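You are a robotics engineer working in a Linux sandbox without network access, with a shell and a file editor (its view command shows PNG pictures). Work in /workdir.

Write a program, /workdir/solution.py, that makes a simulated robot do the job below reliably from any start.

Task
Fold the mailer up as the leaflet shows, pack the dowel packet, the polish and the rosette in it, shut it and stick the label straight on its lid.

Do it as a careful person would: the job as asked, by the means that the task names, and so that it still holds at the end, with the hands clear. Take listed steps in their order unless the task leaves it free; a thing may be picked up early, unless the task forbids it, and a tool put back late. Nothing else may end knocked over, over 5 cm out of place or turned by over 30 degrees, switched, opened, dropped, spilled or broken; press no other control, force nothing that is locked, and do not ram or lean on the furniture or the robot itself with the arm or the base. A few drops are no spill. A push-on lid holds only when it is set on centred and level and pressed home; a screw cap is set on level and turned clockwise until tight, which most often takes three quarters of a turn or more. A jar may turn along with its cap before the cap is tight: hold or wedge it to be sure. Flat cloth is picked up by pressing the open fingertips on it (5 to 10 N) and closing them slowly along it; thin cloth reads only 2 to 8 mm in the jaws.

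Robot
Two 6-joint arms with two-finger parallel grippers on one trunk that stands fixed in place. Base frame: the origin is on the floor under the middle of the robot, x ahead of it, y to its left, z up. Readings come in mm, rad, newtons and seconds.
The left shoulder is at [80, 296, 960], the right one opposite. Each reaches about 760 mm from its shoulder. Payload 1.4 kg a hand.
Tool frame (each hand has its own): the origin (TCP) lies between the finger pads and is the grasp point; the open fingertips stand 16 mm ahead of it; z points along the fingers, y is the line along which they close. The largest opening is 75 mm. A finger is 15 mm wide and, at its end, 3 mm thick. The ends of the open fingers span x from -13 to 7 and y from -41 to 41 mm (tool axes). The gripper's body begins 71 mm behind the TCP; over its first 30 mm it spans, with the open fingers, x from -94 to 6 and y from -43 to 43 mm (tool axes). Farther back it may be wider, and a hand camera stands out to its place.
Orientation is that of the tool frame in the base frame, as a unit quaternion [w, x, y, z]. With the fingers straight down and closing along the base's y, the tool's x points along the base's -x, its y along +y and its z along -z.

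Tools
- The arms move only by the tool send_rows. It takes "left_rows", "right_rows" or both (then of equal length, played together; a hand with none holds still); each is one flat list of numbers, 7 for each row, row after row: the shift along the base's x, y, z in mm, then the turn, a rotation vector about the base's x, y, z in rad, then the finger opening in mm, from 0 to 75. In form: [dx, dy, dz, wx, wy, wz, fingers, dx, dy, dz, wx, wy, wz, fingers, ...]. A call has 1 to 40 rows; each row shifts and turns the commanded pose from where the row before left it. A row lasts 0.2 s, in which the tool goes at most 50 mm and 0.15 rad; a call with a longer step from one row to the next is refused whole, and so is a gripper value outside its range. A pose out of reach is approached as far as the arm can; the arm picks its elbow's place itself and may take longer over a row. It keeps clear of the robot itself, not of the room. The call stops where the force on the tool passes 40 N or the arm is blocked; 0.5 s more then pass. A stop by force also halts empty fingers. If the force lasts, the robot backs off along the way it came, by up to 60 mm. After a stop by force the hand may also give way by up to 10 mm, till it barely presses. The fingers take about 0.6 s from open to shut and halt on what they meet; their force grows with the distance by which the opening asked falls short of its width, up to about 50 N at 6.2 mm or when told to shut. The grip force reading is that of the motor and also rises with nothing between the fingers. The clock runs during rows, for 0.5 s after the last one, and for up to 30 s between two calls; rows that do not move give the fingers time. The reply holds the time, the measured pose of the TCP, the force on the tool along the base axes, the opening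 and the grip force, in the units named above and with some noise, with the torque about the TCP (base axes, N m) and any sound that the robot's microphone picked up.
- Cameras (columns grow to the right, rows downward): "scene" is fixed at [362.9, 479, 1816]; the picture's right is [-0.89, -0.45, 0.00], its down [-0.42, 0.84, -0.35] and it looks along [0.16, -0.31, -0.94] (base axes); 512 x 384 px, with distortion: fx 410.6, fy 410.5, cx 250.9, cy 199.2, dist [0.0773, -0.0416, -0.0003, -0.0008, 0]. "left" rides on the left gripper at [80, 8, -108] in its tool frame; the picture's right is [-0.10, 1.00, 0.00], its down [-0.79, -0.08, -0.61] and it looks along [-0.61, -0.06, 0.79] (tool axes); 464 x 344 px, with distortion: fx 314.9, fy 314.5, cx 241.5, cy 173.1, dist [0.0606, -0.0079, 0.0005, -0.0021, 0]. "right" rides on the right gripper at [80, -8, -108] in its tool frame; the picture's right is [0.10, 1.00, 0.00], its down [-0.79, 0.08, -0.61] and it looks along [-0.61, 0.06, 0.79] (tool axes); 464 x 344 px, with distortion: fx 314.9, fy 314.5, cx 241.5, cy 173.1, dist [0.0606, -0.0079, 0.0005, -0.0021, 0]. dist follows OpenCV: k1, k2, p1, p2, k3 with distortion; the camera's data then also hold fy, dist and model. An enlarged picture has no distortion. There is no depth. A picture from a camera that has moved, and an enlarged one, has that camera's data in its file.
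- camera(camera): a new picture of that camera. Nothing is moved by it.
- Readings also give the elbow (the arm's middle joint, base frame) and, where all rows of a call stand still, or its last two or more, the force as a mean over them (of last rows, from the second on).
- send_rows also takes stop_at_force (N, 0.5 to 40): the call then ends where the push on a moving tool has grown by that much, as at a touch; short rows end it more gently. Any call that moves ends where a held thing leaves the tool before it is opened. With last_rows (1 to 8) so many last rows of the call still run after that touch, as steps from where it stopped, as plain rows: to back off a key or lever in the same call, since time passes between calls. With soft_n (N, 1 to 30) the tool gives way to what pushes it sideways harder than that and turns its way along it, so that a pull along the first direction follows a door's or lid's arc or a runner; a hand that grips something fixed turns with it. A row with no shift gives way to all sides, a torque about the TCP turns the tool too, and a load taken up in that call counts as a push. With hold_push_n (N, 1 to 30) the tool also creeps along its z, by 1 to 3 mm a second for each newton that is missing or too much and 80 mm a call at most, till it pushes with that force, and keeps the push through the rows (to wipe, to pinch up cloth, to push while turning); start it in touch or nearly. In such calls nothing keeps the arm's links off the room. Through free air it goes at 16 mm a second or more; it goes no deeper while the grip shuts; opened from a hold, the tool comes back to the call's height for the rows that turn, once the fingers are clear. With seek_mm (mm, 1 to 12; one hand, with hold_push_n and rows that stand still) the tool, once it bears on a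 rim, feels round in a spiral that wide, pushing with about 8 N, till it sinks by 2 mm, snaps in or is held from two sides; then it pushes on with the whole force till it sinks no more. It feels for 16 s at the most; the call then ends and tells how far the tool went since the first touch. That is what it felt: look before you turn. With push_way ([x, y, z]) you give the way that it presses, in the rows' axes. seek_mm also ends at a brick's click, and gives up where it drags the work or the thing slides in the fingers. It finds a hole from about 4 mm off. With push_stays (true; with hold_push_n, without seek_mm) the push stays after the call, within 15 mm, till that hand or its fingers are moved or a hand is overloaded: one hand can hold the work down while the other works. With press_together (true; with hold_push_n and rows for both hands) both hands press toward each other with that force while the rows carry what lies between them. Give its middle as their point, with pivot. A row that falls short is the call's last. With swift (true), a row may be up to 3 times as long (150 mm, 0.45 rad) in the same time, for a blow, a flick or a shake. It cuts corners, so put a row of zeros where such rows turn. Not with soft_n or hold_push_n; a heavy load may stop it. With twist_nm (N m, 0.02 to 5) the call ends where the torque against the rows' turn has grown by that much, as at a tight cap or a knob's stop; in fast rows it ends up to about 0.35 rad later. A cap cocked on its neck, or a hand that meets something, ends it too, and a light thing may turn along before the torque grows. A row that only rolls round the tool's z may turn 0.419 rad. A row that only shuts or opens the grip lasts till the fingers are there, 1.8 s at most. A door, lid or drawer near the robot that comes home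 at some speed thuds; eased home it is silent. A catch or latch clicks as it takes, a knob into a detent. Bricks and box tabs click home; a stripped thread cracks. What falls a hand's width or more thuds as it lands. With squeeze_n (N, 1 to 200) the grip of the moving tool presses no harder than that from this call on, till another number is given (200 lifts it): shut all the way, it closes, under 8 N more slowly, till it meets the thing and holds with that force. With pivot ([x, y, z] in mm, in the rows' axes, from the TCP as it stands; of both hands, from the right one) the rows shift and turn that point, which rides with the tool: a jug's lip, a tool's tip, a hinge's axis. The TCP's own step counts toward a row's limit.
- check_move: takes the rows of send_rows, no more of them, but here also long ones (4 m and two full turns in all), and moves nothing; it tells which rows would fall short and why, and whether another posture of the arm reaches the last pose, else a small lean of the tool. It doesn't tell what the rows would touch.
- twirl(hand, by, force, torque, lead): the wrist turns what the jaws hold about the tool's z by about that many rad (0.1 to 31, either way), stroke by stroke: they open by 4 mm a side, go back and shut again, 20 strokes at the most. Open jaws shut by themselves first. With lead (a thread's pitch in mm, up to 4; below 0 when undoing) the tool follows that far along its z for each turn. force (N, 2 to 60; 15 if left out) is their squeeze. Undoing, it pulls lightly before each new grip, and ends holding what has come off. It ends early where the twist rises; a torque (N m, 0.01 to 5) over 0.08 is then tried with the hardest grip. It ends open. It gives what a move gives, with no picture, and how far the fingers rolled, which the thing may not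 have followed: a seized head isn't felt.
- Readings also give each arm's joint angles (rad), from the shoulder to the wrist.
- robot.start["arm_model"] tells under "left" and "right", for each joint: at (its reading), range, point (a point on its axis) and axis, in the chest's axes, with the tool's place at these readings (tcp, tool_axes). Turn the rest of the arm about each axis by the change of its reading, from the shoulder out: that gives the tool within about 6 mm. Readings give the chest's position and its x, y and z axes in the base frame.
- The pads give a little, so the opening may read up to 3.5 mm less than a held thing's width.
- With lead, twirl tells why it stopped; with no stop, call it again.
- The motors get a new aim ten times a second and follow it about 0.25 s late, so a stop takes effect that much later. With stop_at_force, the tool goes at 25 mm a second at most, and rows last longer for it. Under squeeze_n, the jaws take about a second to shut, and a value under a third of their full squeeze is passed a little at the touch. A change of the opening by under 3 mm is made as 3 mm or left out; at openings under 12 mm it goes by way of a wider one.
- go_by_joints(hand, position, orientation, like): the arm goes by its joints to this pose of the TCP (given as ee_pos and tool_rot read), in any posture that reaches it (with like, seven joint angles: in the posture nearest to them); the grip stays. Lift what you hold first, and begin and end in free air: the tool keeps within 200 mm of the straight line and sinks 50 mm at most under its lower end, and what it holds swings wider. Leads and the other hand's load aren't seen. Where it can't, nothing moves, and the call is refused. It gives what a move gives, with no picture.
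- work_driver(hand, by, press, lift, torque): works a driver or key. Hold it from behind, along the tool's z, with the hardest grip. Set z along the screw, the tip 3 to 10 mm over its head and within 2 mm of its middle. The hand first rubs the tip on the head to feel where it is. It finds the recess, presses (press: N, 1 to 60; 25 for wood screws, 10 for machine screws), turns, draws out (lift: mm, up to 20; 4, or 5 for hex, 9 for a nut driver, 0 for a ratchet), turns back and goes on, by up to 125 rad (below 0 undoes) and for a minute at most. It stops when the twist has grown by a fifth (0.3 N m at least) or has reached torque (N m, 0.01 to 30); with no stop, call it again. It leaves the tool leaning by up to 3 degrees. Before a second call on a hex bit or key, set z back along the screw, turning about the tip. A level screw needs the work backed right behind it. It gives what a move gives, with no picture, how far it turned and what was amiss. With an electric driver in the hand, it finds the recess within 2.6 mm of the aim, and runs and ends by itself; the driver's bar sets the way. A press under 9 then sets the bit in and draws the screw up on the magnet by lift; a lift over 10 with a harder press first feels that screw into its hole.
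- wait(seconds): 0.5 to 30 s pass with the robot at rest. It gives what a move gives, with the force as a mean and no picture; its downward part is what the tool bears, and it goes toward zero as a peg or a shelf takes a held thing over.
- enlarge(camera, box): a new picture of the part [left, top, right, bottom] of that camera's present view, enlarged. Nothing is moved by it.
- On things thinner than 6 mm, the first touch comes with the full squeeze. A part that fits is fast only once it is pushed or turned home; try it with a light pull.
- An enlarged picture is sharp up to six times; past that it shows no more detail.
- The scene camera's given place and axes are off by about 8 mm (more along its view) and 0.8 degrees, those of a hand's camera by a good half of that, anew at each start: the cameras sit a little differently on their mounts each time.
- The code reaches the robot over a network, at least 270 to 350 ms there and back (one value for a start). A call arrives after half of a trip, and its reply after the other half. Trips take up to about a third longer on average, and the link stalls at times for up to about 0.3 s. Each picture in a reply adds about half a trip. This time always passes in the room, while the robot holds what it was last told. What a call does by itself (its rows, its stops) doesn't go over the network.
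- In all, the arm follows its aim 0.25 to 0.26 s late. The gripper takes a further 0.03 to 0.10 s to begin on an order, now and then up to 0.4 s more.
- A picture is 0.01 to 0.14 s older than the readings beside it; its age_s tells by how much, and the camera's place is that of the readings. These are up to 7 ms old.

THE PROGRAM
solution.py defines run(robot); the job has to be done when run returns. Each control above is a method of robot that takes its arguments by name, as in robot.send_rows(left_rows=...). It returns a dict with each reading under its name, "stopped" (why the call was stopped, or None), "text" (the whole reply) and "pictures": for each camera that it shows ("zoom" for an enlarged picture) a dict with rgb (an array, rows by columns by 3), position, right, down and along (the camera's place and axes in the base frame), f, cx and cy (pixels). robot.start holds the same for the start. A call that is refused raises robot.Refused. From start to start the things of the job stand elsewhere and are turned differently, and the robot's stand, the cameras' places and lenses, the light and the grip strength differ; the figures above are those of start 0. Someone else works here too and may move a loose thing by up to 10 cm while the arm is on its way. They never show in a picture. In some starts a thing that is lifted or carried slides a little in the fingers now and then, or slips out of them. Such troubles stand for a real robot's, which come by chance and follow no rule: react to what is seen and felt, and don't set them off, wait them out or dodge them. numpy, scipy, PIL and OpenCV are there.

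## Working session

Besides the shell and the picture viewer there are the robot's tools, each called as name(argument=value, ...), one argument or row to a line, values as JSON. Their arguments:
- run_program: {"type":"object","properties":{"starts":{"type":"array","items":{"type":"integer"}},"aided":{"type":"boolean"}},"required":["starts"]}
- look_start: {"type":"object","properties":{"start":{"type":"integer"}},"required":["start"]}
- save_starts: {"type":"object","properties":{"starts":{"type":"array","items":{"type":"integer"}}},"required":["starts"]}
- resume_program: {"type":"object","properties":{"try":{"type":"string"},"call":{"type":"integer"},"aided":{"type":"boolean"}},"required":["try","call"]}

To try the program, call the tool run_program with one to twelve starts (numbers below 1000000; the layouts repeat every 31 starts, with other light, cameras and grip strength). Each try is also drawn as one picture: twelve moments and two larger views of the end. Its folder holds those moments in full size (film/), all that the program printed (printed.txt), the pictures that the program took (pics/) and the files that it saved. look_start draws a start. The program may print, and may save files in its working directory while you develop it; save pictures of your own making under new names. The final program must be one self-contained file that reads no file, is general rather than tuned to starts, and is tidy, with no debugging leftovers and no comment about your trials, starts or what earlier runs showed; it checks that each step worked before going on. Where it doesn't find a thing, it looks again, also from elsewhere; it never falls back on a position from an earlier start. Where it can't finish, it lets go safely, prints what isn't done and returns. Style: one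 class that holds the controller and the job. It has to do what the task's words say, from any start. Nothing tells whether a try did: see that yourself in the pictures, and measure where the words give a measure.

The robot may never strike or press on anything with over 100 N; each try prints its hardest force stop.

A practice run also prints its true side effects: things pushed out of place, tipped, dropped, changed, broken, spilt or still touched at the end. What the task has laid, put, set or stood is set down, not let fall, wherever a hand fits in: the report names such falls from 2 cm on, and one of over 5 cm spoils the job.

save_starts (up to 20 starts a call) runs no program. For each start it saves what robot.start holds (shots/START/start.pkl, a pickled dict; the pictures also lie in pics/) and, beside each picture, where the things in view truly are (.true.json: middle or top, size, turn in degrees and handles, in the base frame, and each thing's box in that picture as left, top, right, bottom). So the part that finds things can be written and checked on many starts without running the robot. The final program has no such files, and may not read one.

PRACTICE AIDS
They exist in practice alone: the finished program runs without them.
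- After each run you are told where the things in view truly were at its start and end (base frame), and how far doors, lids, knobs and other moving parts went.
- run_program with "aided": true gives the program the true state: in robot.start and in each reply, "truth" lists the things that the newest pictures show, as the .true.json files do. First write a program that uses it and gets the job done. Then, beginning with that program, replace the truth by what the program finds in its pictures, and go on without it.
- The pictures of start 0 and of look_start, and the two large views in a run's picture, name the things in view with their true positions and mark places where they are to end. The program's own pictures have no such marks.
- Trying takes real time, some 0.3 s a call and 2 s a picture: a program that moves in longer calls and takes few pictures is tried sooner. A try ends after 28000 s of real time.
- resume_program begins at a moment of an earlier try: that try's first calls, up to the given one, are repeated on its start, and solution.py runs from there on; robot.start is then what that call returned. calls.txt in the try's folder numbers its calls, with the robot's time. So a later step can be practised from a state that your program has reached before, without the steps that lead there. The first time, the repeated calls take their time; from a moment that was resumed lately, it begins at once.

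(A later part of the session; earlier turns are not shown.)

```bash
cd /workdir/dev; cat src/50_plan.py
```

```text
    # ---------------------------------------------------------------- planning

    def lay_out(self, angles, script, choices, areas=()):
        """All the ways of a piece of work, one for each (drawback, settings), and all holds for the other hand."""
        ways = [script(*settings) for _, *settings in choices]
        cards = [card_points({**angles, **s["folds"]}) for s in ways[0]]
        work = {key: np.array([[s[key] for s in way] for way in ways], float) for key in ("tip", "R", "opening", "force")}
        return dict(work, settings=choices, ways=ways, cards=[cKDTree(card) for card in cards],
                    cost=np.array([choice[0] for choice in choices], float), holds=areas and self.holds(areas, cards))

    @staticmethod
    def holds(areas, cards, count=12000):
        """Ways to press on one of some areas (x and y limits, height, drawback), clear of the moving card."""
        rng = np.random.default_rng(1)
        opening = rng.choice((0.0, 36.0, 62.0), count)
        angles = rng.uniform((0, -58, -180), (360, 58, 180), (count, 3))
        angles[opening > 0, 2] = 0
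        Rs = Rotation.from_euler("ZYZ", angles, degrees=True).as_matrix() @ DOWN
        area, half = np.array(areas, float)[rng.integers(len(areas), size=count)], np.abs(Rs[:, :2, 1].T * opening / 2).T
        low, high = np.sort(area[:, :4].reshape(-1, 2, 2)).transpose(2, 0, 1) + [half, -half]
        tips = np.c_[low + rng.random((count, 2)) * (high - low), area[:, 4] + [sole(R) for R in Rs]]
        holds = dict(tip=np.stack([tips, tips + 10 * Z - 35 * Rs[..., 2]], 1), R=np.stack([Rs, Rs], 1),
                     opening=np.c_[opening, opening], cost=np.abs(angles[:, 1]) / 15 + area[:, 5] + 2 * (opening == 0))
        swept = cKDTree(np.unique(np.concatenate(cards).round(), axis=0))
        local = HAND[:, :3] + np.multiply.outer(opening / 2, HAND[:, 3])[..., None] * Y
        balls = holds["tip"][:, :, None] + (local @ Rs.transpose(0, 2, 1))[:, None]
        gap = swept.query(balls, distance_upper_bound=80)[0] - CARD / 2 + TOUCH[:len(HAND)] - HAND[:, 4]
        moving = [card[np.abs(card - cards[0]).max(1) > 1] for card in cards]
        moving = cKDTree(np.concatenate(moving + [cards[0][cards[0][:, 2] > area[:, 4].max() + 6]]))
        fingers = moving.query(balls[:, :, :22], distance_upper_bound=40)[0] - HAND[:22, 4]
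        k = np.flatnonzero((gap.min((1, 2)) > 4) & (fingers.min((1, 2)) > 5) & (high >= low).all(1))[:700]
        return dict({key: value[k] for key, value in holds.items()}, cards=[swept, swept])

    def rate(self, hand, options, place):
        """The options that this hand can do at a place: their numbers, their room to spare and the arm's balls."""
        M, origin = box_frame(place)
        q, slack = self.solve(hand, origin + options["tip"] @ M.T, M @ options["R"])
        k = np.flatnonzero(slack.min(1) > 0.07)
        balls = self.balls(hand, q[k], options["opening"][k])
        spare = 80 * slack[k].min(1)
        for i, card in enumerate(options["cards"]):
            spare = np.minimum(spare, self.gaps(balls[:, i], card, place, touch=TOUCH).min(1))
        return k[spare > 3], spare[spare > 3], balls[spare > 3]

    def choose(self, work, place, hands=SIDES):
        """The best hand, way and hold for a piece of work at a place, or None."""
        holds, best, (M, origin) = work["holds"], dict(score=-np.inf), box_frame(place)
        for hand in hands:
            k, spare, balls = self.rate(hand, work, place)
            if len(k) and holds:
                j, free, others = self.rate(OTHER[hand], holds, place)
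                free = np.minimum(free, origin[0] + holds["tip"][j, 0] @ M[0] - self.edge - 5)
                if not len(j):
                    continue
                first = np.argsort(holds["cost"][j] - np.minimum(free, 15))[:300]
                j, free, others = j[first], free[first], others[first]
            merits = np.minimum(spare, 15) - work["cost"][k]
            for i in np.argsort(-merits)[:12]:
                plan = dict(settings=work["settings"][k[i]], hand=hand, way=work["ways"][k[i]], score=merits[i])
                if merits[i] <= best["score"]:
                    break
                if not holds:
                    best = plan
                    continue
                path, radii = balls[i].reshape(-1, 3), np.tile(RADII, len(balls[i]))
                apart = (cdist(others[:, 0].reshape(-1, 3), path) - radii).min(1).reshape(len(j), -1)
                apart = np.minimum((apart - RADII).min(1) - 6, free)
                press = needed_press(holds["tip"][j, 0], work["tip"][k[i]], work["force"][k[i]])
                scores = merits[i] + np.minimum(apart, 15) - 15 - holds["cost"][j] - np.maximum(press - 9, 0)
                scores[(apart < 3) | (press > 24)] = -np.inf
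                for n in np.argsort(-scores)[:8]:
                    if scores[n] <= best["score"]:
                        break
                    hold = [stop(tip, holds["R"][j[n], 0], holds["opening"][j[n], 0]) for tip in holds["tip"][j[n]]]
                    force = np.clip(1.7 * press[n], 15, 22)
                    sunk = self.sunk(OTHER[hand], origin + M @ hold[0]["tip"], M @ hold[0]["R"], force)
                    if ((np.minimum(self.clearance(sunk), (cdist(sunk, path) - radii).min(1)) - RADII)[22:UPPER_ARM] > 0).all():
                        best = dict(plan, hold=hold, press=force, score=scores[n])
        return best if "way" in best else None

    def sunk(self, hand, tip, R, force):
        """The balls of an arm as it is commanded in order to press down: the robot keeps these clear of itself."""
        q = self.solve(hand, tip, R)[0]
        return self.balls(hand, q - force * self.true_pose(hand, q)[2][2] / STIFFNESS, 0.0)

    def handles(self):
        """Grips by which the mailer can be slid: a press on its base, the raised front wall's notch, or that wall."""
        angle = self.angles["front wall"]
        if angle < 14:
            return [stop(vec(0, y, CARD + 3), None) for y in (0, -75)]
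        if angle < 60:
            notch = PANELS["front wall"]["hinge"] + turn(X, -angle) @ vec(0, -46.5, 0)
            return [stop(notch + R @ vec(-7, 0, 8), R, 17) for roll, pitch in product((0, -16, 16), (-18, 0, 18))
                    for R in [turn(Y, roll) @ turn(X, pitch) @ tool_axes(-Z, X)]]
        return [stop(vec(x, -51.6, 36), turn(Y, lean) @ pusher(Y, 0, 0, flip), 24) for flip in SIDES.values()
                for x, lean in ((-30, 0), (30, 25), (-30, -25))]

    def handle_pose(self, hand, grip, Ms, origins):
        tips = origins + Ms @ grip["tip"]
        return tips, reaching(self.chain[hand]["foot"], tips) if grip["R"] is None else Ms @ grip["R"]

    def routes(self):
        """All places to which the mailer can be slid, what that costs, and a function that gives the legs there."""
        axes = [self.place[i] + step * np.arange(np.floor((low - self.place[i]) / step), (high - self.place[i]) / step + 1)
                for i, (low, high, step) in enumerate([(self.edge - 20, 580, 15), (-130, 440, 15)])]
        axes.append(self.place[2] + 7.5 * np.arange(48))
        cells = np.stack(np.meshgrid(*axes, indexing="ij"), -1)
        shape, cells = cells.shape[:3], cells.reshape(-1, 3)
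        start = np.abs(cells - self.place).sum(1).argmin()
        Ms, origins = Rotation.from_euler("z", cells[:, 2:], degrees=True).as_matrix(), cells * [1, 1, 0] + TABLE * Z

        card = card_points(self.angles)
        balance = Ms[:, 0] @ card.mean(0) + origins[:, 0] - self.edge
        clearance = np.minimum(balance - 20, 30)
        rim = np.concatenate([PANELS[name]["rim"] @ R.T + t for name, (R, t) in panel_frames(self.angles).items()])
        for point in rim[np.unique(np.round(rim / 20), axis=0, return_index=True)[1]]:
            points = Ms @ point + origins
            clearance = np.minimum(clearance, self.clearance(points) - 3)
        valid = np.flatnonzero(clearance >= min(10, clearance[start] - 2))

        tree, edges = cKDTree(card), []
        modes = [(hand, grip) for hand, grip in product(SIDES, self.handles())
                 if grip["R"] is None or (tree.query(grip["tip"] + HAND[22:, :3] @ grip["R"].T)[0] > HAND[22:, 4] + 6).all()]
        size, number = len(cells), np.arange(len(cells)).reshape(shape)
        for m, (hand, grip) in enumerate(modes, 1):
            tips, Rs = self.handle_pose(hand, grip, Ms[valid], origins[valid])
            q, slack = self.solve(hand, tips, Rs)
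            slack = np.minimum(slack, self.solve(hand, tips - 45 * Rs[..., 2], Rs)[1])
            k = (slack > 0.08) & ((grip["R"] is not None) | (cells[valid, 2] == cells[start, 2]))
            k &= (grip["R"] is not None) | (origins[valid, 0] + Ms[valid, 0] @ grip["tip"] > self.edge + 15)
            balls = self.balls(hand, q[k], grip["opening"])
            wrist = (balls[:, len(HAND):][:, :3] - origins[valid[k], None]) @ Ms[valid[k]]
            k[k] = (self.gaps(balls, touch=TOUCH).min(1) > 5) & (tree.query(wrist, distance_upper_bound=52)[0] > 52).all(1)
            usable = np.zeros(size, bool)
            usable[valid[k]] = True
            here = valid[k]
            edges += [(here, here + m * size, np.full(len(here), 300.0 + m)), (here + m * size, here, np.ones(len(here)))]
            for step in product((-1, 0, 1), repeat=3):
                there = np.roll(number, step, (0, 1, 2)).ravel()[here]
                ok = usable[there] & (np.abs(cells[there] - cells[here])[:, :2].max(1) < 16) & any(step)
                weight = np.linalg.norm(np.multiply(step, (15, 15, 20))) * (1 + (30 - clearance[there[ok]]) / 10)
                edges.append((here[ok] + m * size, there[ok] + m * size, weight))
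        a, b, weight = (np.concatenate(part) for part in zip(*edges))
        cost, previous = dijkstra(csr_matrix((weight, (a, b)), ((len(modes) + 1) * size,) * 2), indices=start,
                                  return_predecessors=True)
        k = np.flatnonzero(np.isfinite(cost[:size]) & (clearance > 14) & (balance > 50))

        def first_leg(i):
            nodes = [k[i]]
            if k[i] == start:
                return None
            while nodes[0] != start:
                nodes.insert(0, previous[nodes[0]])
            nodes = np.array(nodes[1:])
            end = np.flatnonzero(nodes < size)[0]
            path = cells[nodes[:end] % size]
            path[:, 2] = np.unwrap(path[:, 2], period=360)
            return *modes[nodes[0] // size - 1], path

        return cells[k], cost[k] + 15 * (30 - clearance[k]), first_leg

    def best_place(self, works, places, costs):
        """The number of the place that suits the first piece of work and as many of the next as can be."""
        pool = self.rng.permutation(len(places))[:2500]
        Ms = Rotation.from_euler("z", places[pool, 2:], degrees=True).as_matrix()
        origins, ease, going = places[pool] * [1, 1, 0] + TABLE * Z, -costs[pool] / 1500, np.ones(len(pool), bool)
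        for work in works:
            few, best = self.rng.permutation(len(work["ways"]))[:40], np.zeros(len(pool))
            tips, Rs = work["tip"][few, 1::3], work["R"][few, 1::3]
            for hand in SIDES:
                slack = self.solve(hand, origins[going, None, None] + np.einsum("pij,wsj->pwsi", Ms[going], tips),
                                   Ms[going, None, None] @ Rs)[1].min(2)
                best[going] = np.maximum(best[going], np.clip(slack - 0.05, 0, 0.2).sum(1))
            going &= best > 0
            ease += going * (2 + np.minimum(best, 2) / 2)
        tried, best = [], (0, None)
        for i in pool[np.argsort(-ease)]:
            if len(tried) >= (40 if best[0] > 50 * len(works) else 120):
                break
            if any(np.abs(np.r_[places[i, :2] - p[:2], 3 * wrap(places[i, 2] - p[2])]).max() < 25 for p in tried):
                continue
            tried.append(places[i])
            total = -costs[i] / 150
            for n, work in enumerate(works):
                plan = total + 75 * (len(works) - n) > best[0] and self.choose(work, places[i])
                if not plan:
                    break
                total += 60 + plan["score"]
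            if total > best[0]:
                best = total, i
        self.note("best", best[0], len(works), len(tried))
        return best[1]
```

```bash
cd /workdir/dev; cat src/60_fold.py src/80_job.py
```

```text
    # ---------------------------------------------------------------- the ways of the fingers

    @staticmethod
    def base_area(xs=(-70, 70), ys=(-36, 36)):
        return [(*xs, *ys, CARD, 0)]

    @staticmethod
    def side_areas(angles):
        """Where the side walls can be held down: flat on the table, or on their tops once they are rolled."""
        return [(s * inner, s * outer, -38, 38, z, drawback) for side, s in SIDES.items()
                for inner, outer, z, drawback, ready in [(103, 140, CARD, 2, angles[f"{side} outer wall"] < 4),
                                                         (158, 190, CARD, 3, angles[f"{side} outer wall"] < 4),
                                                         (87, 92.4, 56, 1, angles[f"{side} inner wall"] > 80)] if ready]

    def scoop_work(self, angles, name):
        """The pad of an open finger catches the far edge of a row of flat panels and lifts them round a crease."""
        panel = PANELS[name]
        push, reach = -panel["out"], ROWS[name][1]

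        def script(across, lean, flip):
            R = pusher(push, 5, lean, flip)
            hinge = (panel["hinge"] + across * panel["axis"] + flip * 35 * R[:, 1]) * [1, 1, 0] + sole(R, 70) * Z
            way = [stop(hinge - (reach + 5) * push + height * Z, R, 70) for height in (40, 0)]
            for angle in np.linspace(0, 40, 6):
                tipped = turn(panel["axis"], angle)
                force = tipped @ (5 * push + (angle > 0) * panel["moment"] / reach * Z)
                way.append(stop(hinge - reach * tipped @ push, R, 70, {name: angle}, force))
            return way

        choices = [(abs(lean) / 8, *rest, lean, flip) for *rest, lean, flip in
                   product((-27, 27), (-24, -12, 0, 12, 24), (1, -1))]
        return self.lay_out(angles, script, choices, self.base_area())

    def crease_work(self, angles, side):
        """The shut fingers raise a side wall, bend its upper part over the ears and press that down outside them."""
        s, names = SIDES[side], [f"{side} {part}" for part in ("outer wall", "wall top", "inner wall")]
        # The three creases' angles, the fingertips' distance from the last one, and their push.
        marks = [(92, 20, 6, 34, 1.5), (92, 38, 8, 36, 2), (92, 56, 10, 34, 2), (92, 70, 10, 28, 2), (80, 83, 10, 24, 2.5),
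                 (66, 93, 10, 22, 2.5), (50, 102, 10, 22, 2.5), (34, 110, 10, 22, 2.5), (17, 120, 10, 22, 3), (2, 134, 10, 22, 3)]

        def script(across, tilt, lean, flip):
            way = self.swing_way(angles, names[0], 88, -s * across, (tilt, -10), lean, flip)
            R = pusher(-s * X, 17, lean, flip)
            for *folds, reach, push in marks:
                folds = dict(zip(names, folds))
                tip, normal = touching({**angles, **folds}, names[2], vec(s * (153 + reach), across, 0), R, 0)
                way.append(stop(tip, R, 0, folds, push * normal))
            return way + [stop(tip - 25 * normal, R), stop(tip - 25 * normal + 25 * s * X + 20 * Z, R)]

        choices = [(lean / 10 + (45 - tilt) / 5 + abs(y) / 12, y, tilt, -s * lean, flip) for y, tilt, lean, flip in
                   product((-24, -12, 0), (45, 35), (5, 15, 25, 35), (1, -1))]
        return self.lay_out(angles, script, choices, self.base_area((-10 * s, -70 * s)))

    def notch_work(self, angles):
        """The fingers spread in the front wall's notch and lift the wall."""
        hinge = PANELS["front wall"]["hinge"]

        def script(share, lean, flip):
            R = pusher(X, 0, lean, flip)
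            way = [stop(vec(0, -105, height), R) for height in (40, 0)]
            for angle in np.linspace(0, 45, 6):
                tipped = turn(X, -angle)
                grip = hinge + tipped @ (-46 * Y)
                held = turn(X, -share * angle)
                way.append(stop(grip + held @ vec(0, -6.4, -1.5), held @ R, 18, {"front wall": angle},
                                tipped @ Z * min(angle / 8, 1) * PANELS["front wall"]["moment"] / 46))
            return way

        choices = [(10 * (0.6 - share) + abs(lean) / 3, share, lean, flip)
                   for share, lean, flip in product((0.6, 0.4, 0.2), (-2, -8, -15), (1, -1))]
        return self.lay_out(angles, script, choices, self.base_area(ys=(-30, 15)))

    @staticmethod
    def swing_way(angles, name, top, across, tilts, lean, flip):
        """The shut fingers go under the end of a raised row of panels and push it round its first crease."""
        panel, rest, (last, length, near) = PANELS[name], angles[name], ROWS[name]
        way = []
        for angle in rest + (top - rest) * np.linspace(0, 1, int((top - rest) / 14) + 3) ** 1.2:
            reach = np.interp(angle, (75, 120), (length - 13, near))
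            point = (panel["hinge"] + across * panel["axis"] + reach * panel["out"]) * [1, 1, 0]
            chain = [n for n in PANELS[last]["chain"]
                     if name in PANELS[n]["chain"] and (point - PANELS[n]["hinge"]) @ panel["out"] > 0]
            R = pusher(-panel["out"], np.interp(angle, (45, 130), tilts), lean, flip)
            push = spring(name, rest, angle) / (reach + 3)
            folds = {**bowed(angles, chain[:-1], point, push), name: angle}
            tip, normal = touching({**angles, **folds}, chain[0], point, R, 0)
            tip[2] = max(tip[2], 1.5 + sole(R))
            way.append(stop(tip, R, 0, folds, push * normal))
        first = way[0]
        outside = first["tip"] + np.interp(rest, (15, 60), (26, 14)) * panel["out"] + 14 * max(-cos(rest), 0) * Z
        return [stop(outside + 45 * Z + 8 * panel["out"], first["R"]), stop(outside, first["R"])] + way

    def swing_work(self, angles, name, top):
        areas = self.side_areas(angles) + ([] if top > 130 else self.base_area())
        offsets = (-75, -30, 30, 75) if name == "front wall" else (-52, 0, 52)
        choices = [(abs(lean) / 10 + abs(tilts[0] - 45) / 5, across, tilts, lean, flip) for across, tilts, lean, flip in
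                   product(offsets, ((45, 45), (45, 20), (35, 0)), (-35, -15, 0, 15, 35), (1, -1))]
        return self.lay_out(angles, lambda *settings: self.swing_way(angles, name, top, *settings), choices, areas)

    @staticmethod
    def upright(angles):
        """How far the back wall may rise without bringing the wings into the way of a side wall that is still straight."""
        straight = any(angles[f"{side} wall top"] + angles[f"{side} inner wall"] < 55 for side in SIDES)
        return max(89 - 0.53 * angles["lid"], 80) if straight else 90

    def upright_work(self, angles, name):
        """A creased wall that has been pushed back is pushed upright: the back wall by way of a wing of its lid."""
        if name == "front wall":
            return self.swing_work(angles, name, 93)

        def script(side, tilt, lean, flip):
            R, way = pusher(-Y, tilt, -SIDES[side] * lean, flip), []
            for angle in np.linspace(angles[name] - 3, self.upright(angles) + 1, 6):
                tip, normal = touching({**angles, name: angle}, f"{side} wing", vec(SIDES[side] * 106, 165, 0), R, 0)
                way.append(stop(tip, R, 0, {name: angle}, 0.4 * normal))
            return [stop(way[0]["tip"] + 10 * Y - back * R[:, 2], R) for back in (45, 0)] + way

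        choices = [(abs(lean - 50) / 10, side, tilt, lean, flip)
                   for side, tilt, lean, flip in product(SIDES, (-10, 5, 20, 35), (20, 35, 50, 65), (1, -1))]
        return self.lay_out(angles, script, choices, self.base_area() + self.side_areas(angles))

    def ear_work(self, angles, name, top):
        """The shut fingers sweep an ear round toward its wall, which gives way a little."""
        panel, rest, wall = PANELS[name], angles[name], PANELS[name]["parent"]
        point, inward = vec(panel["hinge"][0], 1.05 * panel["hinge"][1], 0) + 31 * panel["out"], -PANELS[wall]["out"]
        steps = [{name: angle, wall: angles[wall] + np.interp(angle - rest, (0, 15), (0, 1))
                  * np.interp(angle, (20, 90, 150), (6, 0, -10))} for angle in np.linspace(rest, top, 10)]

        def script(slope, veer, roll):
            way = []
            for folds in steps:
                R = tool_axes(-panel["out"] * cos(slope) - Z * sin(slope), inward) @ turn(Z, roll)
                R = turn(cross(panel["out"], inward), np.interp(folds[name], (30, 130), veer)) @ R
                tip, normal = touching({**angles, **folds}, name, point, R, 0)
                way.append(stop(tip, R, 0, folds, normal * spring(name, rest, folds[name]) / 31))
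            first = way[0]
            outside = first["tip"] + 10 * (panel["out"] * sin(rest) - inward * cos(rest))
            return [stop(outside - back * first["R"][:, 2], first["R"]) for back in (55, 0)] + way

        choices = [(abs(slope - 50) / 15 + abs(veer[0]) / 10 + (roll % 180 > 0), slope, veer, roll) for slope, veer, roll in
                   product((30, 42, 55, 70), ((0, 0), (0, 30), (-20, -20), (-20, 10), (15, 35)), range(0, 360, 45))]
        return self.lay_out(angles, script, choices, self.base_area() + self.side_areas(angles))

    def tuck_work(self, angles, top):
        """The jaws grip the tuck by a corner and turn it about its crease."""
        def script(side, slant, flip):
            R = tool_axes(vec(-side * sin(slant), -cos(slant), 0), flip * Z)
            tip, way = vec(side * 48, 222, CARD / 2), []
            for angle in np.linspace(angles["tuck"], top, 7):
                frames = panel_frames({**angles, "tuck": angle})
                way.append(stop(frames["tuck"][0] @ tip + frames["tuck"][1], frames["tuck"][0] @ R, 0, {"tuck": angle}))
            first = way[0]
            return [stop(first["tip"] - back * first["R"][:, 2], first["R"], 36) for back in (60, 0)] + way

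        choices = [(abs(slant - 60) / 15, side, slant, flip)
                   for side, slant, flip in product((1, -1), (30, 45, 60, 70, 80), (1, -1))]
        return self.lay_out(angles, script, choices, self.base_area() + self.side_areas(angles))

    def roll_work(self, angles, side):
        """One finger raises a creased side wall and backs it, while the other pushes its inner part over and down."""
        s, names = SIDES[side], [f"{side} {part}" for part in ("outer wall", "wall top", "inner wall")]
        outer, top, inner = (angles[name] for name in names)
        # The two upper creases' angles, the pad's distance from the last one, the hand's tilt, the push.
        steps = [*np.linspace((top, inner, 38, 32, 0), (80, 70, 43, 10, 2.2), 6),
                 (76, 86, 38, 5, 2.4), (68, 104, 32, 0, 2.4), (64, 116, 27, 0, 2.4)]

        def script(across, tilt, lean, flip):
            way = []
            for angle in np.linspace(outer - 3, 88, 5):
                R = pusher(-s * X, np.interp(angle, (50, 88), (tilt, 35)), lean, flip)
                pad, normal = touching({**angles, names[0]: angle}, names[0], vec(s * 137, across, 0), R, -flip)
                way.append(stop(pad + flip * 36 * R[:, 1], R, 72, {names[0]: angle}, normal * (angle - outer) / 35))
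            for *folds, reach, slant, push in steps:
                R, folds = pusher(-s * X, slant, lean, flip), dict(zip(names, (89, *folds)))
                pad, normal = touching({**angles, **folds}, names[2], vec(s * (153 + reach), across, 0), R, flip)
                opening = (max(95 - s * pad[0], 0) + 1) / cos(slant)
                way.append(stop(pad - flip * opening / 2 * R[:, 1], R, opening, folds, normal * push - 1.5 * s * X))
            first, way[5]["tip"] = way[0], way[5]["tip"] + 10 * Z
            start = [stop(first["tip"] + 8 * s * X - back * first["R"][:, 2], first["R"], 72) for back in (50, 0)]
            return start + way + [stop(way[-1]["tip"] - 55 * R[:, 2], R, 24, folds)]

        choices = [(lean / 10 + abs(y) / 12 + (45 - tilt) / 5, y, tilt, -s * lean, flip) for y, tilt, lean, flip in
                   product((-24, -12, 0, 12), (45, 35), (5, 15, 25, 35), (1, -1))]
        return self.lay_out(angles, script, choices, self.base_area((-10 * s, -70 * s)))

    # ---------------------------------------------------------------- the job

    def next_fold(self, angles, best):
        """The fold that comes next: its name, its work, its action, and what should or may come of it."""
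        def end_height(name):
            face, reach = ROWS[name]
            R, t = panel_frames(angles)[face]
            return (R @ ((PANELS[name]["hinge"] + reach * PANELS[name]["out"]) * [1, 1, 0]) + t)[2]

        def swing(name, top):
            return f"raise the {name}", lambda: self.swing_work(angles, name, top), self.swing, [{name: sprung(top)}]

        if end_height("front wall") < 5.5:
            return "lift the front wall", lambda: self.notch_work(angles), self.lift_by_notch, [{"front wall": 15}]
        if best["front wall"] < 33:
            return swing("front wall", 88)
        if end_height("back wall") < 8:
            return "lift the lid", lambda: self.scoop_work(angles, "back wall"), self.scoop, [{"back wall": 0, "lid": 7}]
        if best["back wall"] < 82:
            return swing("back wall", 158)
        if best["front wall"] < 81:
            return swing("front wall", 166)
        for ear in (f"{side} {end} ear" for side in SIDES for end in ("back", "front")):
            if angles[ear] < 72:
                return (f"turn in the {ear}", lambda: self.ear_work(angles, ear, 158), self.swing,
                        [{ear: 92, PANELS[ear]["parent"]: 68}])
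        for wall in ("back wall", "front wall"):
            if angles[wall] < (self.upright(angles) - 4 if wall == "back wall" else 79):
                return f"set the {wall} upright", lambda: self.upright_work(angles, wall), self.swing, [{wall: 86}]
        for side in SIDES:
            outer, top, inner = (f"{side} {part}" for part in ("outer wall", "wall top", "inner wall"))
            if end_height(outer) < 7 and angles[outer] < 45:
                return f"lift the {outer}", lambda: self.scoop_work(angles, outer), self.scoop, [{outer: 12}]
            if angles[outer] < 85 or angles[top] + angles[inner] < 170:
                return (f"roll the {outer}", lambda: self.roll_work(angles, side), self.roll,
                        [dict(zip((outer, top, inner), folds)) for folds in ((90, 90, 90), (45, 45, 45), (45, 20, 10))])
        return None

    def relocate(self, works):
        """Slide the mailer to where the first of these pieces of work can be done, and as many more as can be."""
        target = None
        for _ in range(7):
            places, costs, first_leg = self.routes()
            if target is None:
                i = self.best_place(works, places, costs)
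                if i is None:
                    raise Failure("there is no place at which the hands reach the mailer")
                target = places[i]
            offsets = np.c_[places[:, :2] - target[:2], 3 * wrap(places[:, 2] - target[2])]
            leg = first_leg(np.linalg.norm(offsets, axis=1).argmin())
            self.note("target", target, leg and (leg[0], len(leg[2]), leg[2][-1]))
            if leg is None:
                target = None
                continue
            self.slide(*leg)
            self.check()
            if np.linalg.norm(np.r_[self.place[:2] - target[:2], 3 * wrap(self.place[2] - target[2])]) < 30:
                plan, target = self.choose(works[0], self.place), None
                if plan:
                    return plan
        raise Failure("the mailer could not be slid to where the hands reach it")

    def fold_once(self):
        """Make the next fold and see what came of it; tells its name, or None if all are made."""
        self.best = {name: max(self.best[name], angle) for name, angle in self.angles.items()}
        fold = self.next_fold(self.angles, self.best)
        if fold is None:
            return None
        name, lay_out, action, outcomes = fold
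        works = [lay_out()]
        plan = self.choose(works[0], self.place)
        self.note("fold", name, plan and plan["score"])
        if plan is None or plan["score"] < -12:
            angles, best = self.angles, self.best
            while len(works) < 4:
                angles = {**angles, **fold[3][0]}
                best = {name: max(best[name], angle) for name, angle in angles.items()}
                if not (fold := self.next_fold(angles, best)):
                    break
                works.append(fold[1]())
            plan = self.relocate(works)
            self.mark("relocated")
        self.carry_out(plan, action)
        self.mark("done")
        self.check(*outcomes)
        self.mark(name)
        return name
```

```bash
cd /workdir/dev; cat src/70_do.py
```

```text
    # ---------------------------------------------------------------- working on the card

    def at(self, tip, R=None, opening=None, force=None, **_):
        """A stop for a move, from its values in the box's frame."""
        M, origin = box_frame(self.place)
        pushes = force is not None and force.any()
        return origin + M @ tip, None if R is None else M @ R, opening, M @ force if pushes else None

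    def tip(self, hand):
        M, origin = box_frame(self.place)
        return (self.pose(hand)[0] - origin) @ M

    def touch_down(self, hand, tip):
        """Lower the fingers till they bear on what lies at about this place; tells how much higher they are."""
        self.move(hand, self.at(tip + 8 * Z), step=12, exact=3)
        self.move(hand, self.at(tip + 3 * Z), exact=1.2)
        self.move(hand, self.at(tip, force=-3 * Z), self.at(tip, force=-5 * Z))
        self.st(hand, "touch")
        return (self.tip(hand)[2] - tip[2]) * Z

    def hold_down(self, hand, hold, force):
        tip = hold[0]["tip"]
        self.go(hand, *self.at(**hold[1])[:3])
        self.refine(hand)
        self.move(hand, self.at(tip + 5 * Z), step=12, exact=2.5)
        press = [self.at(tip, force=-share * force * Z) for share in (0, 0.3, 0.6, 1)]
        if self.move(hand, *press, step=6)["stopped"]:
            raise Failure(f"the {hand} hand cannot hold the mailer down")

    def lift_off(self, hand, hold):
        self.move(hand, self.at(hold[0]["tip"] + 4 * Z), self.at(**hold[1]), step=12)

    def follow(self, hand, way, most=3.0):
        """Go along a way stop by stop, adding up to so much to the planned push; tells how many stops were reached."""
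        extra = 0 * Z
        for i, s in enumerate(way + way[-1:]):
            stopped = self.move(hand, self.at(**{**s, "force": s["force"] + extra}), step=12)["stopped"]
            self.st(hand, f"{[round(a) for a in s['folds'].values()]} plan {s['force'].round(1)} extra {extra.round(1)}")
            self.watch()
            lag = s["tip"] - self.tip(hand)
            if stopped or np.linalg.norm(lag) > 17:
                return min(i, len(way))
            J = box_frame(self.place)[0].T @ self.true_pose(hand, self.aim[hand])[2][:3]
            extra = extra + 0.7 * np.linalg.solve(J / STIFFNESS @ J.T + 0.3 * np.eye(3), lag)
            extra *= min(1, most / np.linalg.norm(extra))
        return len(way)

    def swing(self, hand, way):
        self.move(hand, self.at(**way[1]), step=12, exact=1.5)
        reached = self.follow(hand, way[2:])
        self.peek()
        self.retrace(hand, way[:reached + 3])

    def retrace(self, hand, way):
        """Go back along a way, so that the card springs back gently."""
        self.move(hand, *(self.at(**{**s, "force": None}) for s in way[-2::-1]), step=25)

    def crease(self, hand, way):
        self.move(hand, self.at(**way[1]), step=12, exact=1.5)
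        reached = self.follow(hand, way[2:-2])
        if reached < len(way) - 7:
            return self.retrace(hand, way[:reached + 3])
        self.move(hand, *(self.at(**s) for s in way[-2:]), step=10)
        self.peek()

    def roll(self, hand, way):
        """The jaws rise as they close on the double wall, so that its tab clears the base, and then drag it home."""
        self.move(hand, self.at(**way[1]), step=12, exact=1.5)
        reached = self.follow(hand, way[2:-4])
        if reached < len(way) - 7:
            return self.retrace(hand, way[:reached + 3])
        self.move(hand, *(self.at(**s) for s in way[-4:-1]), step=2.5, rest=1, squeeze_n=20)
        self.st(hand, "closed")
        self.peek()
        self.move(hand, (None, None, 0), rest=4, squeeze_n=20)
        self.st(hand, "pinched")
        self.peek()
        tip = self.tip(hand)
        for squeeze, force in ((8, 5), (4, 6)):
            self.move(hand, self.at(tip - 3 * Z, force=-force * Z), rest=4, step=3, squeeze_n=squeeze)
            self.st(hand, "pressed")
            self.peek()
        self.move(hand, self.at(self.tip(hand)), (None, None, way[-1]["opening"]), step=2, rest=2)
        self.peek()
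        self.move(hand, self.at(**way[-1]))

    def scoop(self, hand, way):
        lift = self.touch_down(hand, way[1]["tip"])
        way = [{**s, "tip": s["tip"] + lift} for s in way]
        self.move(hand, self.at(way[2]["tip"], force=1.3 * way[2]["force"] - 3 * Z), step=3, rest=2)
        self.st(hand, "loaded")
        self.move(hand, *(self.at(**s) for s in way[2:]), step=5, rest=2)
        self.st(hand, "up")
        self.peek()
        self.move(hand, self.at(way[-1]["tip"]), self.at(way[-1]["tip"] - 25 * unit(way[2]["force"])), step=8)

    def lift_by_notch(self, hand, way):
        tip = way[1]["tip"] + self.touch_down(hand, way[1]["tip"])
        self.look(hand, (170, 110, 310, 215))
        self.move(hand, self.at(tip, None, way[2]["opening"], vec(0, 1.5, -4)), step=3, rest=2)
        self.st(hand, "spread")
        self.look(hand, (170, 110, 310, 215))
        lift = (self.tip(hand)[2] - way[1]["tip"][2]) * Z
        way = [{**s, "tip": s["tip"] + lift} for s in way]
        self.follow(hand, way[3:])
        self.look(hand, (170, 110, 310, 215))
        self.peek()
        self.move(hand, *(self.at(**{**s, "force": None}) for s in way[-2:4:-1]))
        self.move(hand, (None, None, 0), rest=1)
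        self.move(hand, self.at(self.tip(hand) + vec(0, -25, 25)))

    def carry_out(self, plan, action):
        """One hand holds the card down while the other works."""
        hand, hold = plan["hand"], plan["hold"]
        self.note("plan", hand, plan["settings"], plan["score"], hold[0]["tip"], hold[0]["R"][:, 2], hold[0]["R"][:, 1], hold[0]["opening"], plan["press"])
        self.park(*SIDES)
        self.hold_down(OTHER[hand], hold, plan["press"])
        self.st(OTHER[hand], "hold")
        self.go(hand, *self.at(**plan["way"][0])[:3])
        self.refine(hand)
        action(hand, plan["way"])
        self.park(hand)
        self.lift_off(OTHER[hand], hold)

    def slide(self, hand, grip, path):
        """Take the mailer by a handle and slide it through a row of places."""
        def pose(place):
            return self.handle_pose(hand, grip, *box_frame(place))

        self.park(OTHER[hand])
        tip, R = pose(self.place)
        pressed, spread = grip["R"] is None, 0 < grip["opening"] < 20
        free, held = (0, grip["opening"]) if spread else (grip["opening"], 0)
        self.go(hand, tip - 45 * R[:, 2], R, free)
        self.refine(hand)
        path = uniform_filter1d(np.r_[[self.place], path[1:], path[-1:]], 3, axis=0, mode="nearest")
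        self.move(hand, pose(self.place), step=12, exact=None if pressed else 1.2)
        self.move(hand, (*pose(self.place), held, -6 * Z if pressed else None), rest=1)
        self.st(hand, "taken")
        for first in range(1, len(path), 4):
            if spread and self.width(hand) > held - 0.6 or not spread and not pressed and self.width(hand) < 0.8:
                break
            stops = []
            for place in path[first:first + 4]:
                ahead = unit(pose(place)[0] - pose(self.place)[0] + 1e-6)
                stops.append((*pose(place), held, 3 * ahead - 6 * Z if pressed else None))
                self.place = place
            self.move(hand, *stops, step=10)
            self.st(hand, "slid")
        tip, R = self.pose(hand)
        self.place = self.place + (tip - pose(self.place)[0]) * [1, 1, 0]
        self.move(hand, (tip, None, free), rest=1)
        self.move(hand, (tip - 35 * R[:, 2],))
```

```bash
cd /workdir/dev; cat src/20_arm.py
```

```text
class MailerJob:
    """The controller of both arms, and the job."""

    def __init__(self, robot):
        self.robot = robot
        self.now = robot.start
        self.lens = robot.start["pictures"]
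        self.rng = np.random.default_rng(0)
        self.chain, self.mount, self.fix, self.apex = {}, {}, {}, {}
        self.aim, self.command, self.friction, self.doubt, self.way, self.grip = {}, {}, {}, {}, {}, {}
        self.scene_fix, self.corrected = np.zeros(6), {hand: 0 * Z for hand in SIDES}
        self.sightings, self.away = [], list(SIDES)
        self.place, self.angles = None, dict.fromkeys(NAMES[1:], 0.0)
        self.best = dict(self.angles)
        self.edge, self.end, self.clutter, self.things = 0.0, -1000.0, np.zeros((0, 3)), {}
        self.label, self.feeder = None, np.zeros((0, 3))
        self.map_room()
        for hand in SIDES:
            self.chain[hand] = self.read_chain(robot.start["arm_model"][hand])
            self.fix[hand] = np.zeros(len(ARM_ERRORS))
            self.chain[hand]["zero"] += self.chain[hand]["at"] - self.solve(hand, *self.true_pose(
                hand, self.chain[hand]["at"])[:2])[0]
            self.fix[hand] = ARM_USUAL.copy()
            self.aim[hand], self.command[hand] = self.joints(hand), self.joints(hand)
            self.friction[hand], self.doubt[hand], self.way[hand] = FRICTION.copy(), np.diag(DOUBT ** 2), np.zeros(6)
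            self.grip[hand] = 75.0
            p, R = self.forward(hand, self.aim[hand])[:2]
            self.mount[hand] = R.T @ (self.lens[hand]["position"] - p), R.T @ camera_axes(self.lens[hand])

    # ---------------------------------------------------------------- kinematics

    def read_chain(self, model):
        lift = vec(*self.now["chest position"]).round(-1)
        axes, points = unit(np.array(model["axis"], float)[JOINTS]), np.array(model["point"])[JOINTS] + lift
        u, _, vt = np.linalg.svd(np.array(model["tool_axes"], float).T)
        tcp, wrist = np.array(model["tcp"]) + lift, points[4] + axes[4] * dot(points[5] - points[4], axes[4])
        foot = vec(*points[0, :2], points[1, 2])
        return dict(at=np.array(model["at"])[JOINTS], range=np.array(model["range"])[JOINTS], point=points, axis=axes,
                    tcp=tcp, R=u @ vt, foot=foot, hand=(tcp - wrist) @ u @ vt + TIP, zero=np.zeros(6),
                    sign=np.where([1, 0, 0, 0, 1, 1], -np.sign(axes[0, 2]), 1),
                    bones=np.linalg.norm(np.diff([foot, *points[1:4], wrist], axis=0), axis=1))

    def forward(self, hand, q):
        """TCP pose by the motors' model, with the joints' points and axes."""
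        c = self.chain[hand]
        R, t, points, axes = np.eye(3), np.zeros(3), [], []
        for point, axis, angle in zip(c["point"], c["axis"], q - c["at"]):
            points.append(R @ point + t)
            axes.append(R @ axis)
            R = R @ exp(axis * angle)
            t = points[-1] - R @ point
        return R @ c["tcp"] + t, R @ c["R"], np.array(points), np.array(axes)

    def true_pose(self, hand, q, fix=None):
        """Fingertip pose with the calibration applied, and its Jacobian."""
        fix = self.fix[hand] if fix is None else fix
        p, R, points, axes = self.forward(hand, q + fix[:6])
        sag = fix[18:21] * levers(p, R, points, axes) / 100
        move = sag @ cross(axes[1:4], p - points[1:4]) + fix[21:25] @ unit(np.diff(points[:5], axis=0))
        tilt = exp(fix[9:12])
        R = tilt @ exp(sag @ axes[1:4]) @ R
        tip = tilt @ (p + move - MIDDLE) + MIDDLE + fix[6:9] + R @ TIP
        return tip, R, np.vstack([cross(axes, p + R @ TIP - points).T, axes.T])

    def solve(self, hand, tips, Rs):
        """Rough joint angles for many poses at once, and how far they keep from the joints' limits."""
        c, fix = self.chain[hand], self.fix[hand]
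        tilt, (offset, upper, fore, knuckle) = exp(fix[9:12]), c["bones"] + fix[21:25]
        Rs = tilt.T @ Rs
        w = (tips - MIDDLE - fix[6:9]) @ tilt + MIDDLE - Rs @ c["hand"] - c["foot"]
        out = unit(w * [1, 1, 0])
        side, z = cross(Z, out), Rs[..., 2]
        pitch = np.arctan2(dot(z, out), z[..., 2]) % (2 * np.pi)
        r, h = dot(w, out) - offset - knuckle * np.sin(pitch), w[..., 2] - knuckle * np.cos(pitch)
        bend = np.arccos(np.clip((r * r + h * h - upper ** 2 - fore ** 2) / (2 * upper * fore), -1, 1))
        lean = np.arctan2(r, h) - np.arctan2(fore * np.sin(bend), upper + fore * np.cos(bend))
        q = np.stack([-np.arctan2(out[..., 1], out[..., 0]), lean, bend, pitch - lean - bend,
                      np.arcsin(np.clip(dot(z, side), -1, 1)),
                      np.arctan2(-dot(Rs[..., 0], side), dot(Rs[..., 1], side))], -1)
        q = q * c["sign"] + c["zero"] - fix[:6]
        low, high = c["range"].T
        return q, np.minimum(np.minimum(q - low, high - q).min(-1), bend - 0.3)

    def balls(self, hand, q, opening):
        """Centres of the balls that cover an arm, for many joint angles at once."""
        c, fix = self.chain[hand], self.fix[hand]
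        a = np.moveaxis((q + fix[:6] - c["zero"]) * c["sign"], -1, 0)[..., None]
        out = X * np.cos(a[0]) - Y * np.sin(a[0])
        side = cross(Z, out)
        bones = c["bones"] + fix[21:25]
        points = [c["foot"] + bones[0] * out]
        for length, pitch in zip(bones[1:], np.cumsum(a[1:4], 0)):
            along = out * np.sin(pitch) + Z * np.cos(pitch)
            points.append(points[-1] + length * along)
        z, y = along * np.cos(a[4]) + side * np.sin(a[4]), side * np.cos(a[4]) - along * np.sin(a[4])
        y = y * np.cos(a[5]) + cross(y, z) * np.sin(a[5])
        local = HAND[:, :3] + c["hand"] + np.multiply.outer(opening, HAND[:, 3])[..., None] * Y / 2
        links = [points[i] + u * (points[i + 1] - points[i]) + off * cross(along, side) for i, u, off, _ in ARM]
        centres = np.concatenate([points[3][..., None, :] + local @ np.stack([cross(y, z), y, z], -2),
                                  np.stack(links, -2)], -2)
        return (centres - MIDDLE) @ exp(fix[9:12]).T + MIDDLE + fix[6:9]

    def inverse(self, hand, tip, R, q=None):
        """Joint angles for a true fingertip pose."""
        weight = vec(1, 1, 1, 120, 120, 120)
        low, high = self.chain[hand]["range"].T + [[0.03], [-0.03]]
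        low[2] += 0.25
        q = np.clip(self.solve(hand, tip, R)[0] if q is None else q, low, high)
        for _ in range(30):
            p1, R1, J = self.true_pose(hand, q)
            e = np.r_[tip - p1, log(R @ R1.T)] * weight
            if np.linalg.norm(e) < 0.05:
                break
            J = J * weight[:, None]
            step = np.linalg.solve(J.T @ J + 10 * np.eye(6), J.T @ e)
            q = np.clip(q + step * min(1.0, 0.4 / np.abs(step).max()), low, high)
        if np.linalg.norm(e) > 5:
            raise Failure(f"the {hand} hand cannot reach {np.round(tip)}")
        return q

    def joints(self, hand):
        """The motors' angles, steadied with the reading of the TCP."""
        q = np.array(self.now[hand + "_joint angles"], float)[JOINTS]
        p, _, points, axes = self.forward(hand, q)
        J = cross(axes, p - points).T
        return q + J.T @ np.linalg.solve(J @ J.T + 200 ** 2 * np.eye(3), self.now[hand + "_ee_pos"] - p)

    def links(self, hand):
        return self.joints(hand) - PLAY * self.way[hand]

    def pose(self, hand):
        return self.true_pose(hand, self.links(hand))[:2]

    def goal(self, hand):
        return self.true_pose(hand, self.aim[hand])[:2]

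    def force(self, hand):
        return np.array(self.now[hand + "_wrist_force"], float)

    def width(self, hand):
        return self.now[hand + "_gripper_width"]

    # ---------------------------------------------------------------- motion

    def call(self, name, **args):
        reply = getattr(self.robot, name)(**args)
        if "left_ee_pos" in reply:
            self.now = reply
        return reply

    def play(self, plans, **options):
        """Send lists of (commanded joint angles, opening), one list for each hand."""
        count = max(len(plan) for plan in plans.values())
        for first in range(0, count, 40):
            args, commands = {}, {}
            for hand, plan in plans.items():
                rows, commands[hand] = [], [self.command[hand]]
                p0, R0 = self.forward(hand, self.command[hand])[:2]
                for i in range(first, min(count, first + 40)):
                    self.command[hand], self.grip[hand] = plan[min(i, len(plan) - 1)]
                    p1, R1 = self.forward(hand, self.command[hand])[:2]
                    rows += [*(p1 - p0), *log(R1 @ R0.T), self.grip[hand]]
                    commands[hand].append(self.command[hand])
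                    p0, R0 = p1, R1
                args[hand + "_rows"] = [float(v) for v in rows]
            reply = self.call("send_rows", **args, **options)
            short = re.search(r"(\w+) hand out of reach.*?row (\d+).*?short by ([\d.]+) mm", reply["text"])
            if reply["stopped"] or short:
                for hand in plans:
                    self.command[hand], self.aim[hand] = self.joints(hand), self.links(hand)
                    self.doubt[hand][:6, :6] += np.diag((4 * DOUBT[:6]) ** 2)
                    if not reply["stopped"]:
                        a, b = commands[hand][int(short[2]) - 1:][:2]
                        length = np.linalg.norm(self.forward(hand, a)[0] - self.forward(hand, b)[0])
                        self.command[hand] = b + (a - b) * min((hand == short[1]) * float(short[3]) / (length + 0.1), 1)
                reply["stopped"] = reply["stopped"] or "out of reach"
                break
        return reply

    def burden(self, hand, q):
        """How the joints' friction scales with the weight that they bear in a posture."""
        return np.r_[1, (0.05, 0.6, 0.85) + np.abs(levers(*self.forward(hand, q))) / (400, 700, 330), 1, 1]

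    def track(self, hand, path):
        """Commands that take the joints along (angles, opening, force), ahead of their friction, and ease out."""
        plan, last, at = [], self.command[hand], self.links(hand)
        lead = np.clip((last - at) / (self.friction[hand] * self.burden(hand, at) + PLAY), -1, 1)
        for q, grip, force in path:
            friction, moves = self.friction[hand] * self.burden(hand, q), np.abs(q - at) > DEADBAND
            self.way[hand] = np.where(moves, np.sign(q - at), self.way[hand])
            lead, at = np.where(moves, self.way[hand], lead), np.where(moves, q, at)
            steps = [at + lead * (friction + PLAY)]
            if force is not None:
                give = self.true_pose(hand, q)[2][:3].T @ force / STIFFNESS
                ahead = np.where(np.abs(q - self.aim[hand]) > 4e-4, lead, np.tanh(give / 0.005))
                steps = [q + give + ahead * (friction + PLAY)]
            if not plan and np.abs(steps[0] - q + self.aim[hand] - last).max() > 0.01:
                steps.insert(0, steps[0] - q + self.aim[hand])
            for step in steps:
                (p0, R0), (p1, R1) = self.forward(hand, last)[:2], self.forward(hand, step)[:2]
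                n = int(max(np.linalg.norm(p1 - p0) / 46, np.linalg.norm(log(R1 @ R0.T)) / 0.135)) + 1
                plan += [(last + (step - last) * (i + 1) / n, grip) for i in range(n)]
                last = step
            self.aim[hand] = q
        before = plan[-2][0] if len(plan) > 1 else self.command[hand]
        return plan[:-1] + [(before + share * (last - before), plan[-1][1]) for share in (0.55, 0.85, 1, 1)]

    def learn_friction(self, hand, before):
        """After a move through free air, the joints' lags show their friction and where the command truly stands."""
        q, way = self.joints(hand), self.way[hand]
        burden, inverse = way * self.burden(hand, q), np.linalg.inv(self.true_pose(hand, q)[2])
        surplus = self.command[hand] - q - burden * self.friction[hand]
        k = (np.abs(q - before) > 0.002) | (way * surplus > 0)
        H, P = np.c_[inverse, np.diag(burden)][k], self.doubt[hand] + np.diag(DRIFT ** 2)
        noise = inverse[k] * (DOUBT[:6] / 3) ** 2 @ inverse[k].T + 0.0025 ** 2 * np.eye(k.sum())
        gain = P @ H.T @ np.linalg.inv(H @ P @ H.T + noise)
        change = gain @ surplus[k]
        self.command[hand], self.doubt[hand] = self.command[hand] - inverse @ change[:6], P - gain @ H @ P
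        self.friction[hand] = np.clip(self.friction[hand] + change[6:], 0.4 * FRICTION, 2 * FRICTION)

    def trace(self, hand, stops, step):
        """Joint path along straight lines through stops of (tip, axes, opening, force); None keeps a value."""
        q, grip, path = self.aim[hand], self.grip[hand], []
        p0, R0 = self.goal(hand)
        for stop in stops:
            p1, R1, opening, force = (*stop, None, None, None)[:4]
            p1, R1 = p0 if p1 is None else p1, R0 if R1 is None else R1
            start, grip = grip, grip if opening is None else float(opening)
            spin = log(R1 @ R0.T)
            n = int(max(np.linalg.norm(p1 - p0) / step, np.linalg.norm(spin) / min(0.12, step / 100),
                        abs(grip - start) / (2 * step))) + 1
            for u in (np.arange(n) + 1) / n:
                q = self.inverse(hand, p0 + (p1 - p0) * u, exp(spin * u) @ R0, q)
                path.append((q, start + (grip - start) * u, force))
            p0, R0 = p1, R1
        return path

    def move(self, hand, *stops, step=15.0, exact=None, rest=0, **options):
        return self.move_both({hand: stops}, step, exact, rest, **options)

    def move_both(self, stops, step=15.0, exact=None, rest=0, **options):
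        """With exact (mm), the move ends in free air and is repeated till the tips are that near their goal."""
        before = {hand: self.joints(hand) for hand in stops}
        paths = {hand: self.trace(hand, way, step) for hand, way in stops.items()}
        plans = {hand: self.track(hand, path) for hand, path in paths.items()}
        reply = self.play({hand: plan + plan[-1:] * (1 if exact else rest) for hand, plan in plans.items()}, **options)
        for again in (True, True, True, False) if exact and not reply["stopped"] else ():
            plans = {}
            for hand in before:
                self.learn_friction(hand, before[hand])
                (p, R), (goal, axes) = self.pose(hand), self.goal(hand)
                if again and np.linalg.norm(np.r_[p - goal, 50 * log(R @ axes.T)]) > exact:
                    plans[hand] = self.track(hand, [(self.aim[hand], self.grip[hand], None)])
            before = {hand: self.joints(hand) for hand in plans}
            if plans:
                self.play(plans)
        return reply

    def map_room(self, without=None):
        """Work out how far each place over the table is from all that stands on it, but for the mailer."""
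        groups = [thing["points"] for name, thing in self.things.items() if name != without]
        index = np.round((np.concatenate([self.clutter, self.feeder, *groups]) - GRID[0, 0]) / (2 * CELL)).astype(int)
        free = np.ones((*GRID[::2, ::2].shape[:2], 64), bool)
        free[tuple(index[((index >= 0) & (index < free.shape)).all(1)].T)] = free[-1, -1, -1] = False
        self.room = 2 * CELL * distance_transform_edt(free).astype(np.float32) - 2

    def clearance(self, points):
        """How far points are from the robot's stand and from the things on the table."""
        x, y, z = np.moveaxis(points, -1, 0)
        plate = np.hypot(np.maximum(x - 182, 0), np.maximum(z - 865, 0))
        feet = np.hypot(np.maximum(np.hypot(x - 60, np.abs(y) - 300) - 76, 0), np.maximum(z - 985, 0))
        index = np.moveaxis(points - GRID[0, 0], -1, 0) / (2 * CELL)
        return np.min([plate, feet, map_coordinates(self.room, index, order=1, mode="nearest")], 0)

    def gaps(self, balls, card=None, place=None, other=None, touch=0.0):
        """Each ball's distance from the table, the card, the robot's body, the other things and the other arm."""
        gap = np.hypot(np.maximum(balls[..., 2] - TABLE, 0), np.maximum(self.edge - balls[..., 0], 0))
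        if card is not None:
            M, origin = box_frame(place)
            gap = np.minimum(gap, card.query((balls - origin) @ M, distance_upper_bound=100)[0] - CARD / 2)
        gap += touch
        gap[..., :UPPER_ARM] = np.minimum(gap[..., :UPPER_ARM], self.clearance(balls[..., :UPPER_ARM, :]))
        if other is not None:
            gap = np.minimum(gap, (cdist(balls.reshape(-1, 3), other) - RADII).min(1).reshape(gap.shape))
        return gap - RADII

    def surroundings(self, hand):
        other = self.balls(OTHER[hand], self.links(OTHER[hand]), self.width(OTHER[hand]))
        card = None if self.place is None else cKDTree(card_points(self.angles))
        return card, self.place, other

    def free_route(self, hand, goal, opening, load, wanted):
        """Postures that lead to a goal round whatever is in the way: two trees grow toward each other."""
        start, around = self.aim[hand], self.surroundings(hand)
        low, high = self.chain[hand]["range"].T + [[0.1], [-0.1]]
        low[2] += 0.45

        def spare(q):
            return self.gaps(self.balls(hand, q, opening), *around) - load * (np.arange(len(RADII)) < 2)

        def advance(a, b):
            q = line(a, b, 0.035)
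            needs = [np.minimum(gap + 40 * np.abs(q - end).max(1)[:, None], margin) for end, gap in ends]
            blocked = (spare(q) < np.minimum(*needs)).any(1)
            return np.r_[[a], q][blocked.argmax() * 3 // 4] if blocked.any() else b

        def backed(q, scatter):
            _, R, J = self.true_pose(hand, q)
            shift = self.rng.random(2) @ [Z, -R[:, 2]] + self.rng.normal(0, 0.25, 3)
            return q + scatter * np.clip(np.linalg.solve(J, np.r_[70 * shift, self.rng.normal(0, 0.06, 3)]), -0.6, 0.6)

        ends, trees = [(end, spare(end) - 1.5) for end in (start, goal)], ([[start]], [[goal]])
        for i in range(900):
            margin = np.interp(i, (100, 500), (wanted, 11))
            if i % 4 < 2:
                tree = trees[1 - i % 2]
                target = backed(tree[self.rng.integers(len(tree))][-1], min(i, 1))
            else:
                target = start + (goal - start) * self.rng.random() + self.rng.normal((0, -0.4, 0, 0.25, 0, 0), 0.3)
            target, halves = np.clip(target, low, high), []
            for tree in trees[::1 if i % 2 else -1]:
                route = min(tree, key=lambda route: np.abs(route[-1] - target).sum())
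                halves.append(route + [advance(route[-1], target)])
                target = halves[-1][-1]
                if np.abs(target - route[-1]).max() > 0.02:
                    tree.append(halves[-1])
            if np.array_equal(halves[0][-1], halves[1][-1]):
                route, short = (halves[0] + halves[1][-2::-1])[::1 if i % 2 else -1], [start]
                while len(route) > 1:
                    skip = next((n for n in range(len(route) - 1, 1, -1) if advance(route[0], route[n]) is route[n]), 1)
                    route = route[skip:]
                    short.append(route[0])
                return short
        raise Failure(f"the {hand} arm finds no free way")

    def travel(self, hand, goal, opening=None, load=0.0):
        """Go by the joints through free air; a load reaches that far round the fingertips."""
        opening = self.grip[hand] if opening is None else opening
        for margin in (25, 45, 60):
            route = self.free_route(hand, goal, opening, load, margin)
            self.away = [other for other in self.away if other != hand] + [hand]
            path = [(q, opening, None) for a, b in zip(route, route[1:]) for q in line(a, b, 0.075)]
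            plan, before = self.track(hand, path), self.joints(hand)
            if not self.play({hand: plan + plan[-1:]})["stopped"]:
                return self.learn_friction(hand, before)
        raise Failure(f"the {hand} arm met something on its way")

    def go(self, hand, tip, R, opening=None, load=0.0):
        self.travel(hand, self.inverse(hand, tip, R), opening, load)

    def park(self, *hands):
        """Take these hands aside, the one that moved last first."""
        for hand in [hand for hand in self.away[::-1] if hand in hands]:
            out = vec(0.45, -0.9 * SIDES[hand], 0)
            self.go(hand, self.chain[hand]["foot"] + 270 * out, turn(Z, heading(out)) @ DOWN)
            self.away.remove(hand)
            self.fix[hand][6:9] -= self.corrected[hand]
            self.corrected[hand] = 0 * Z
```

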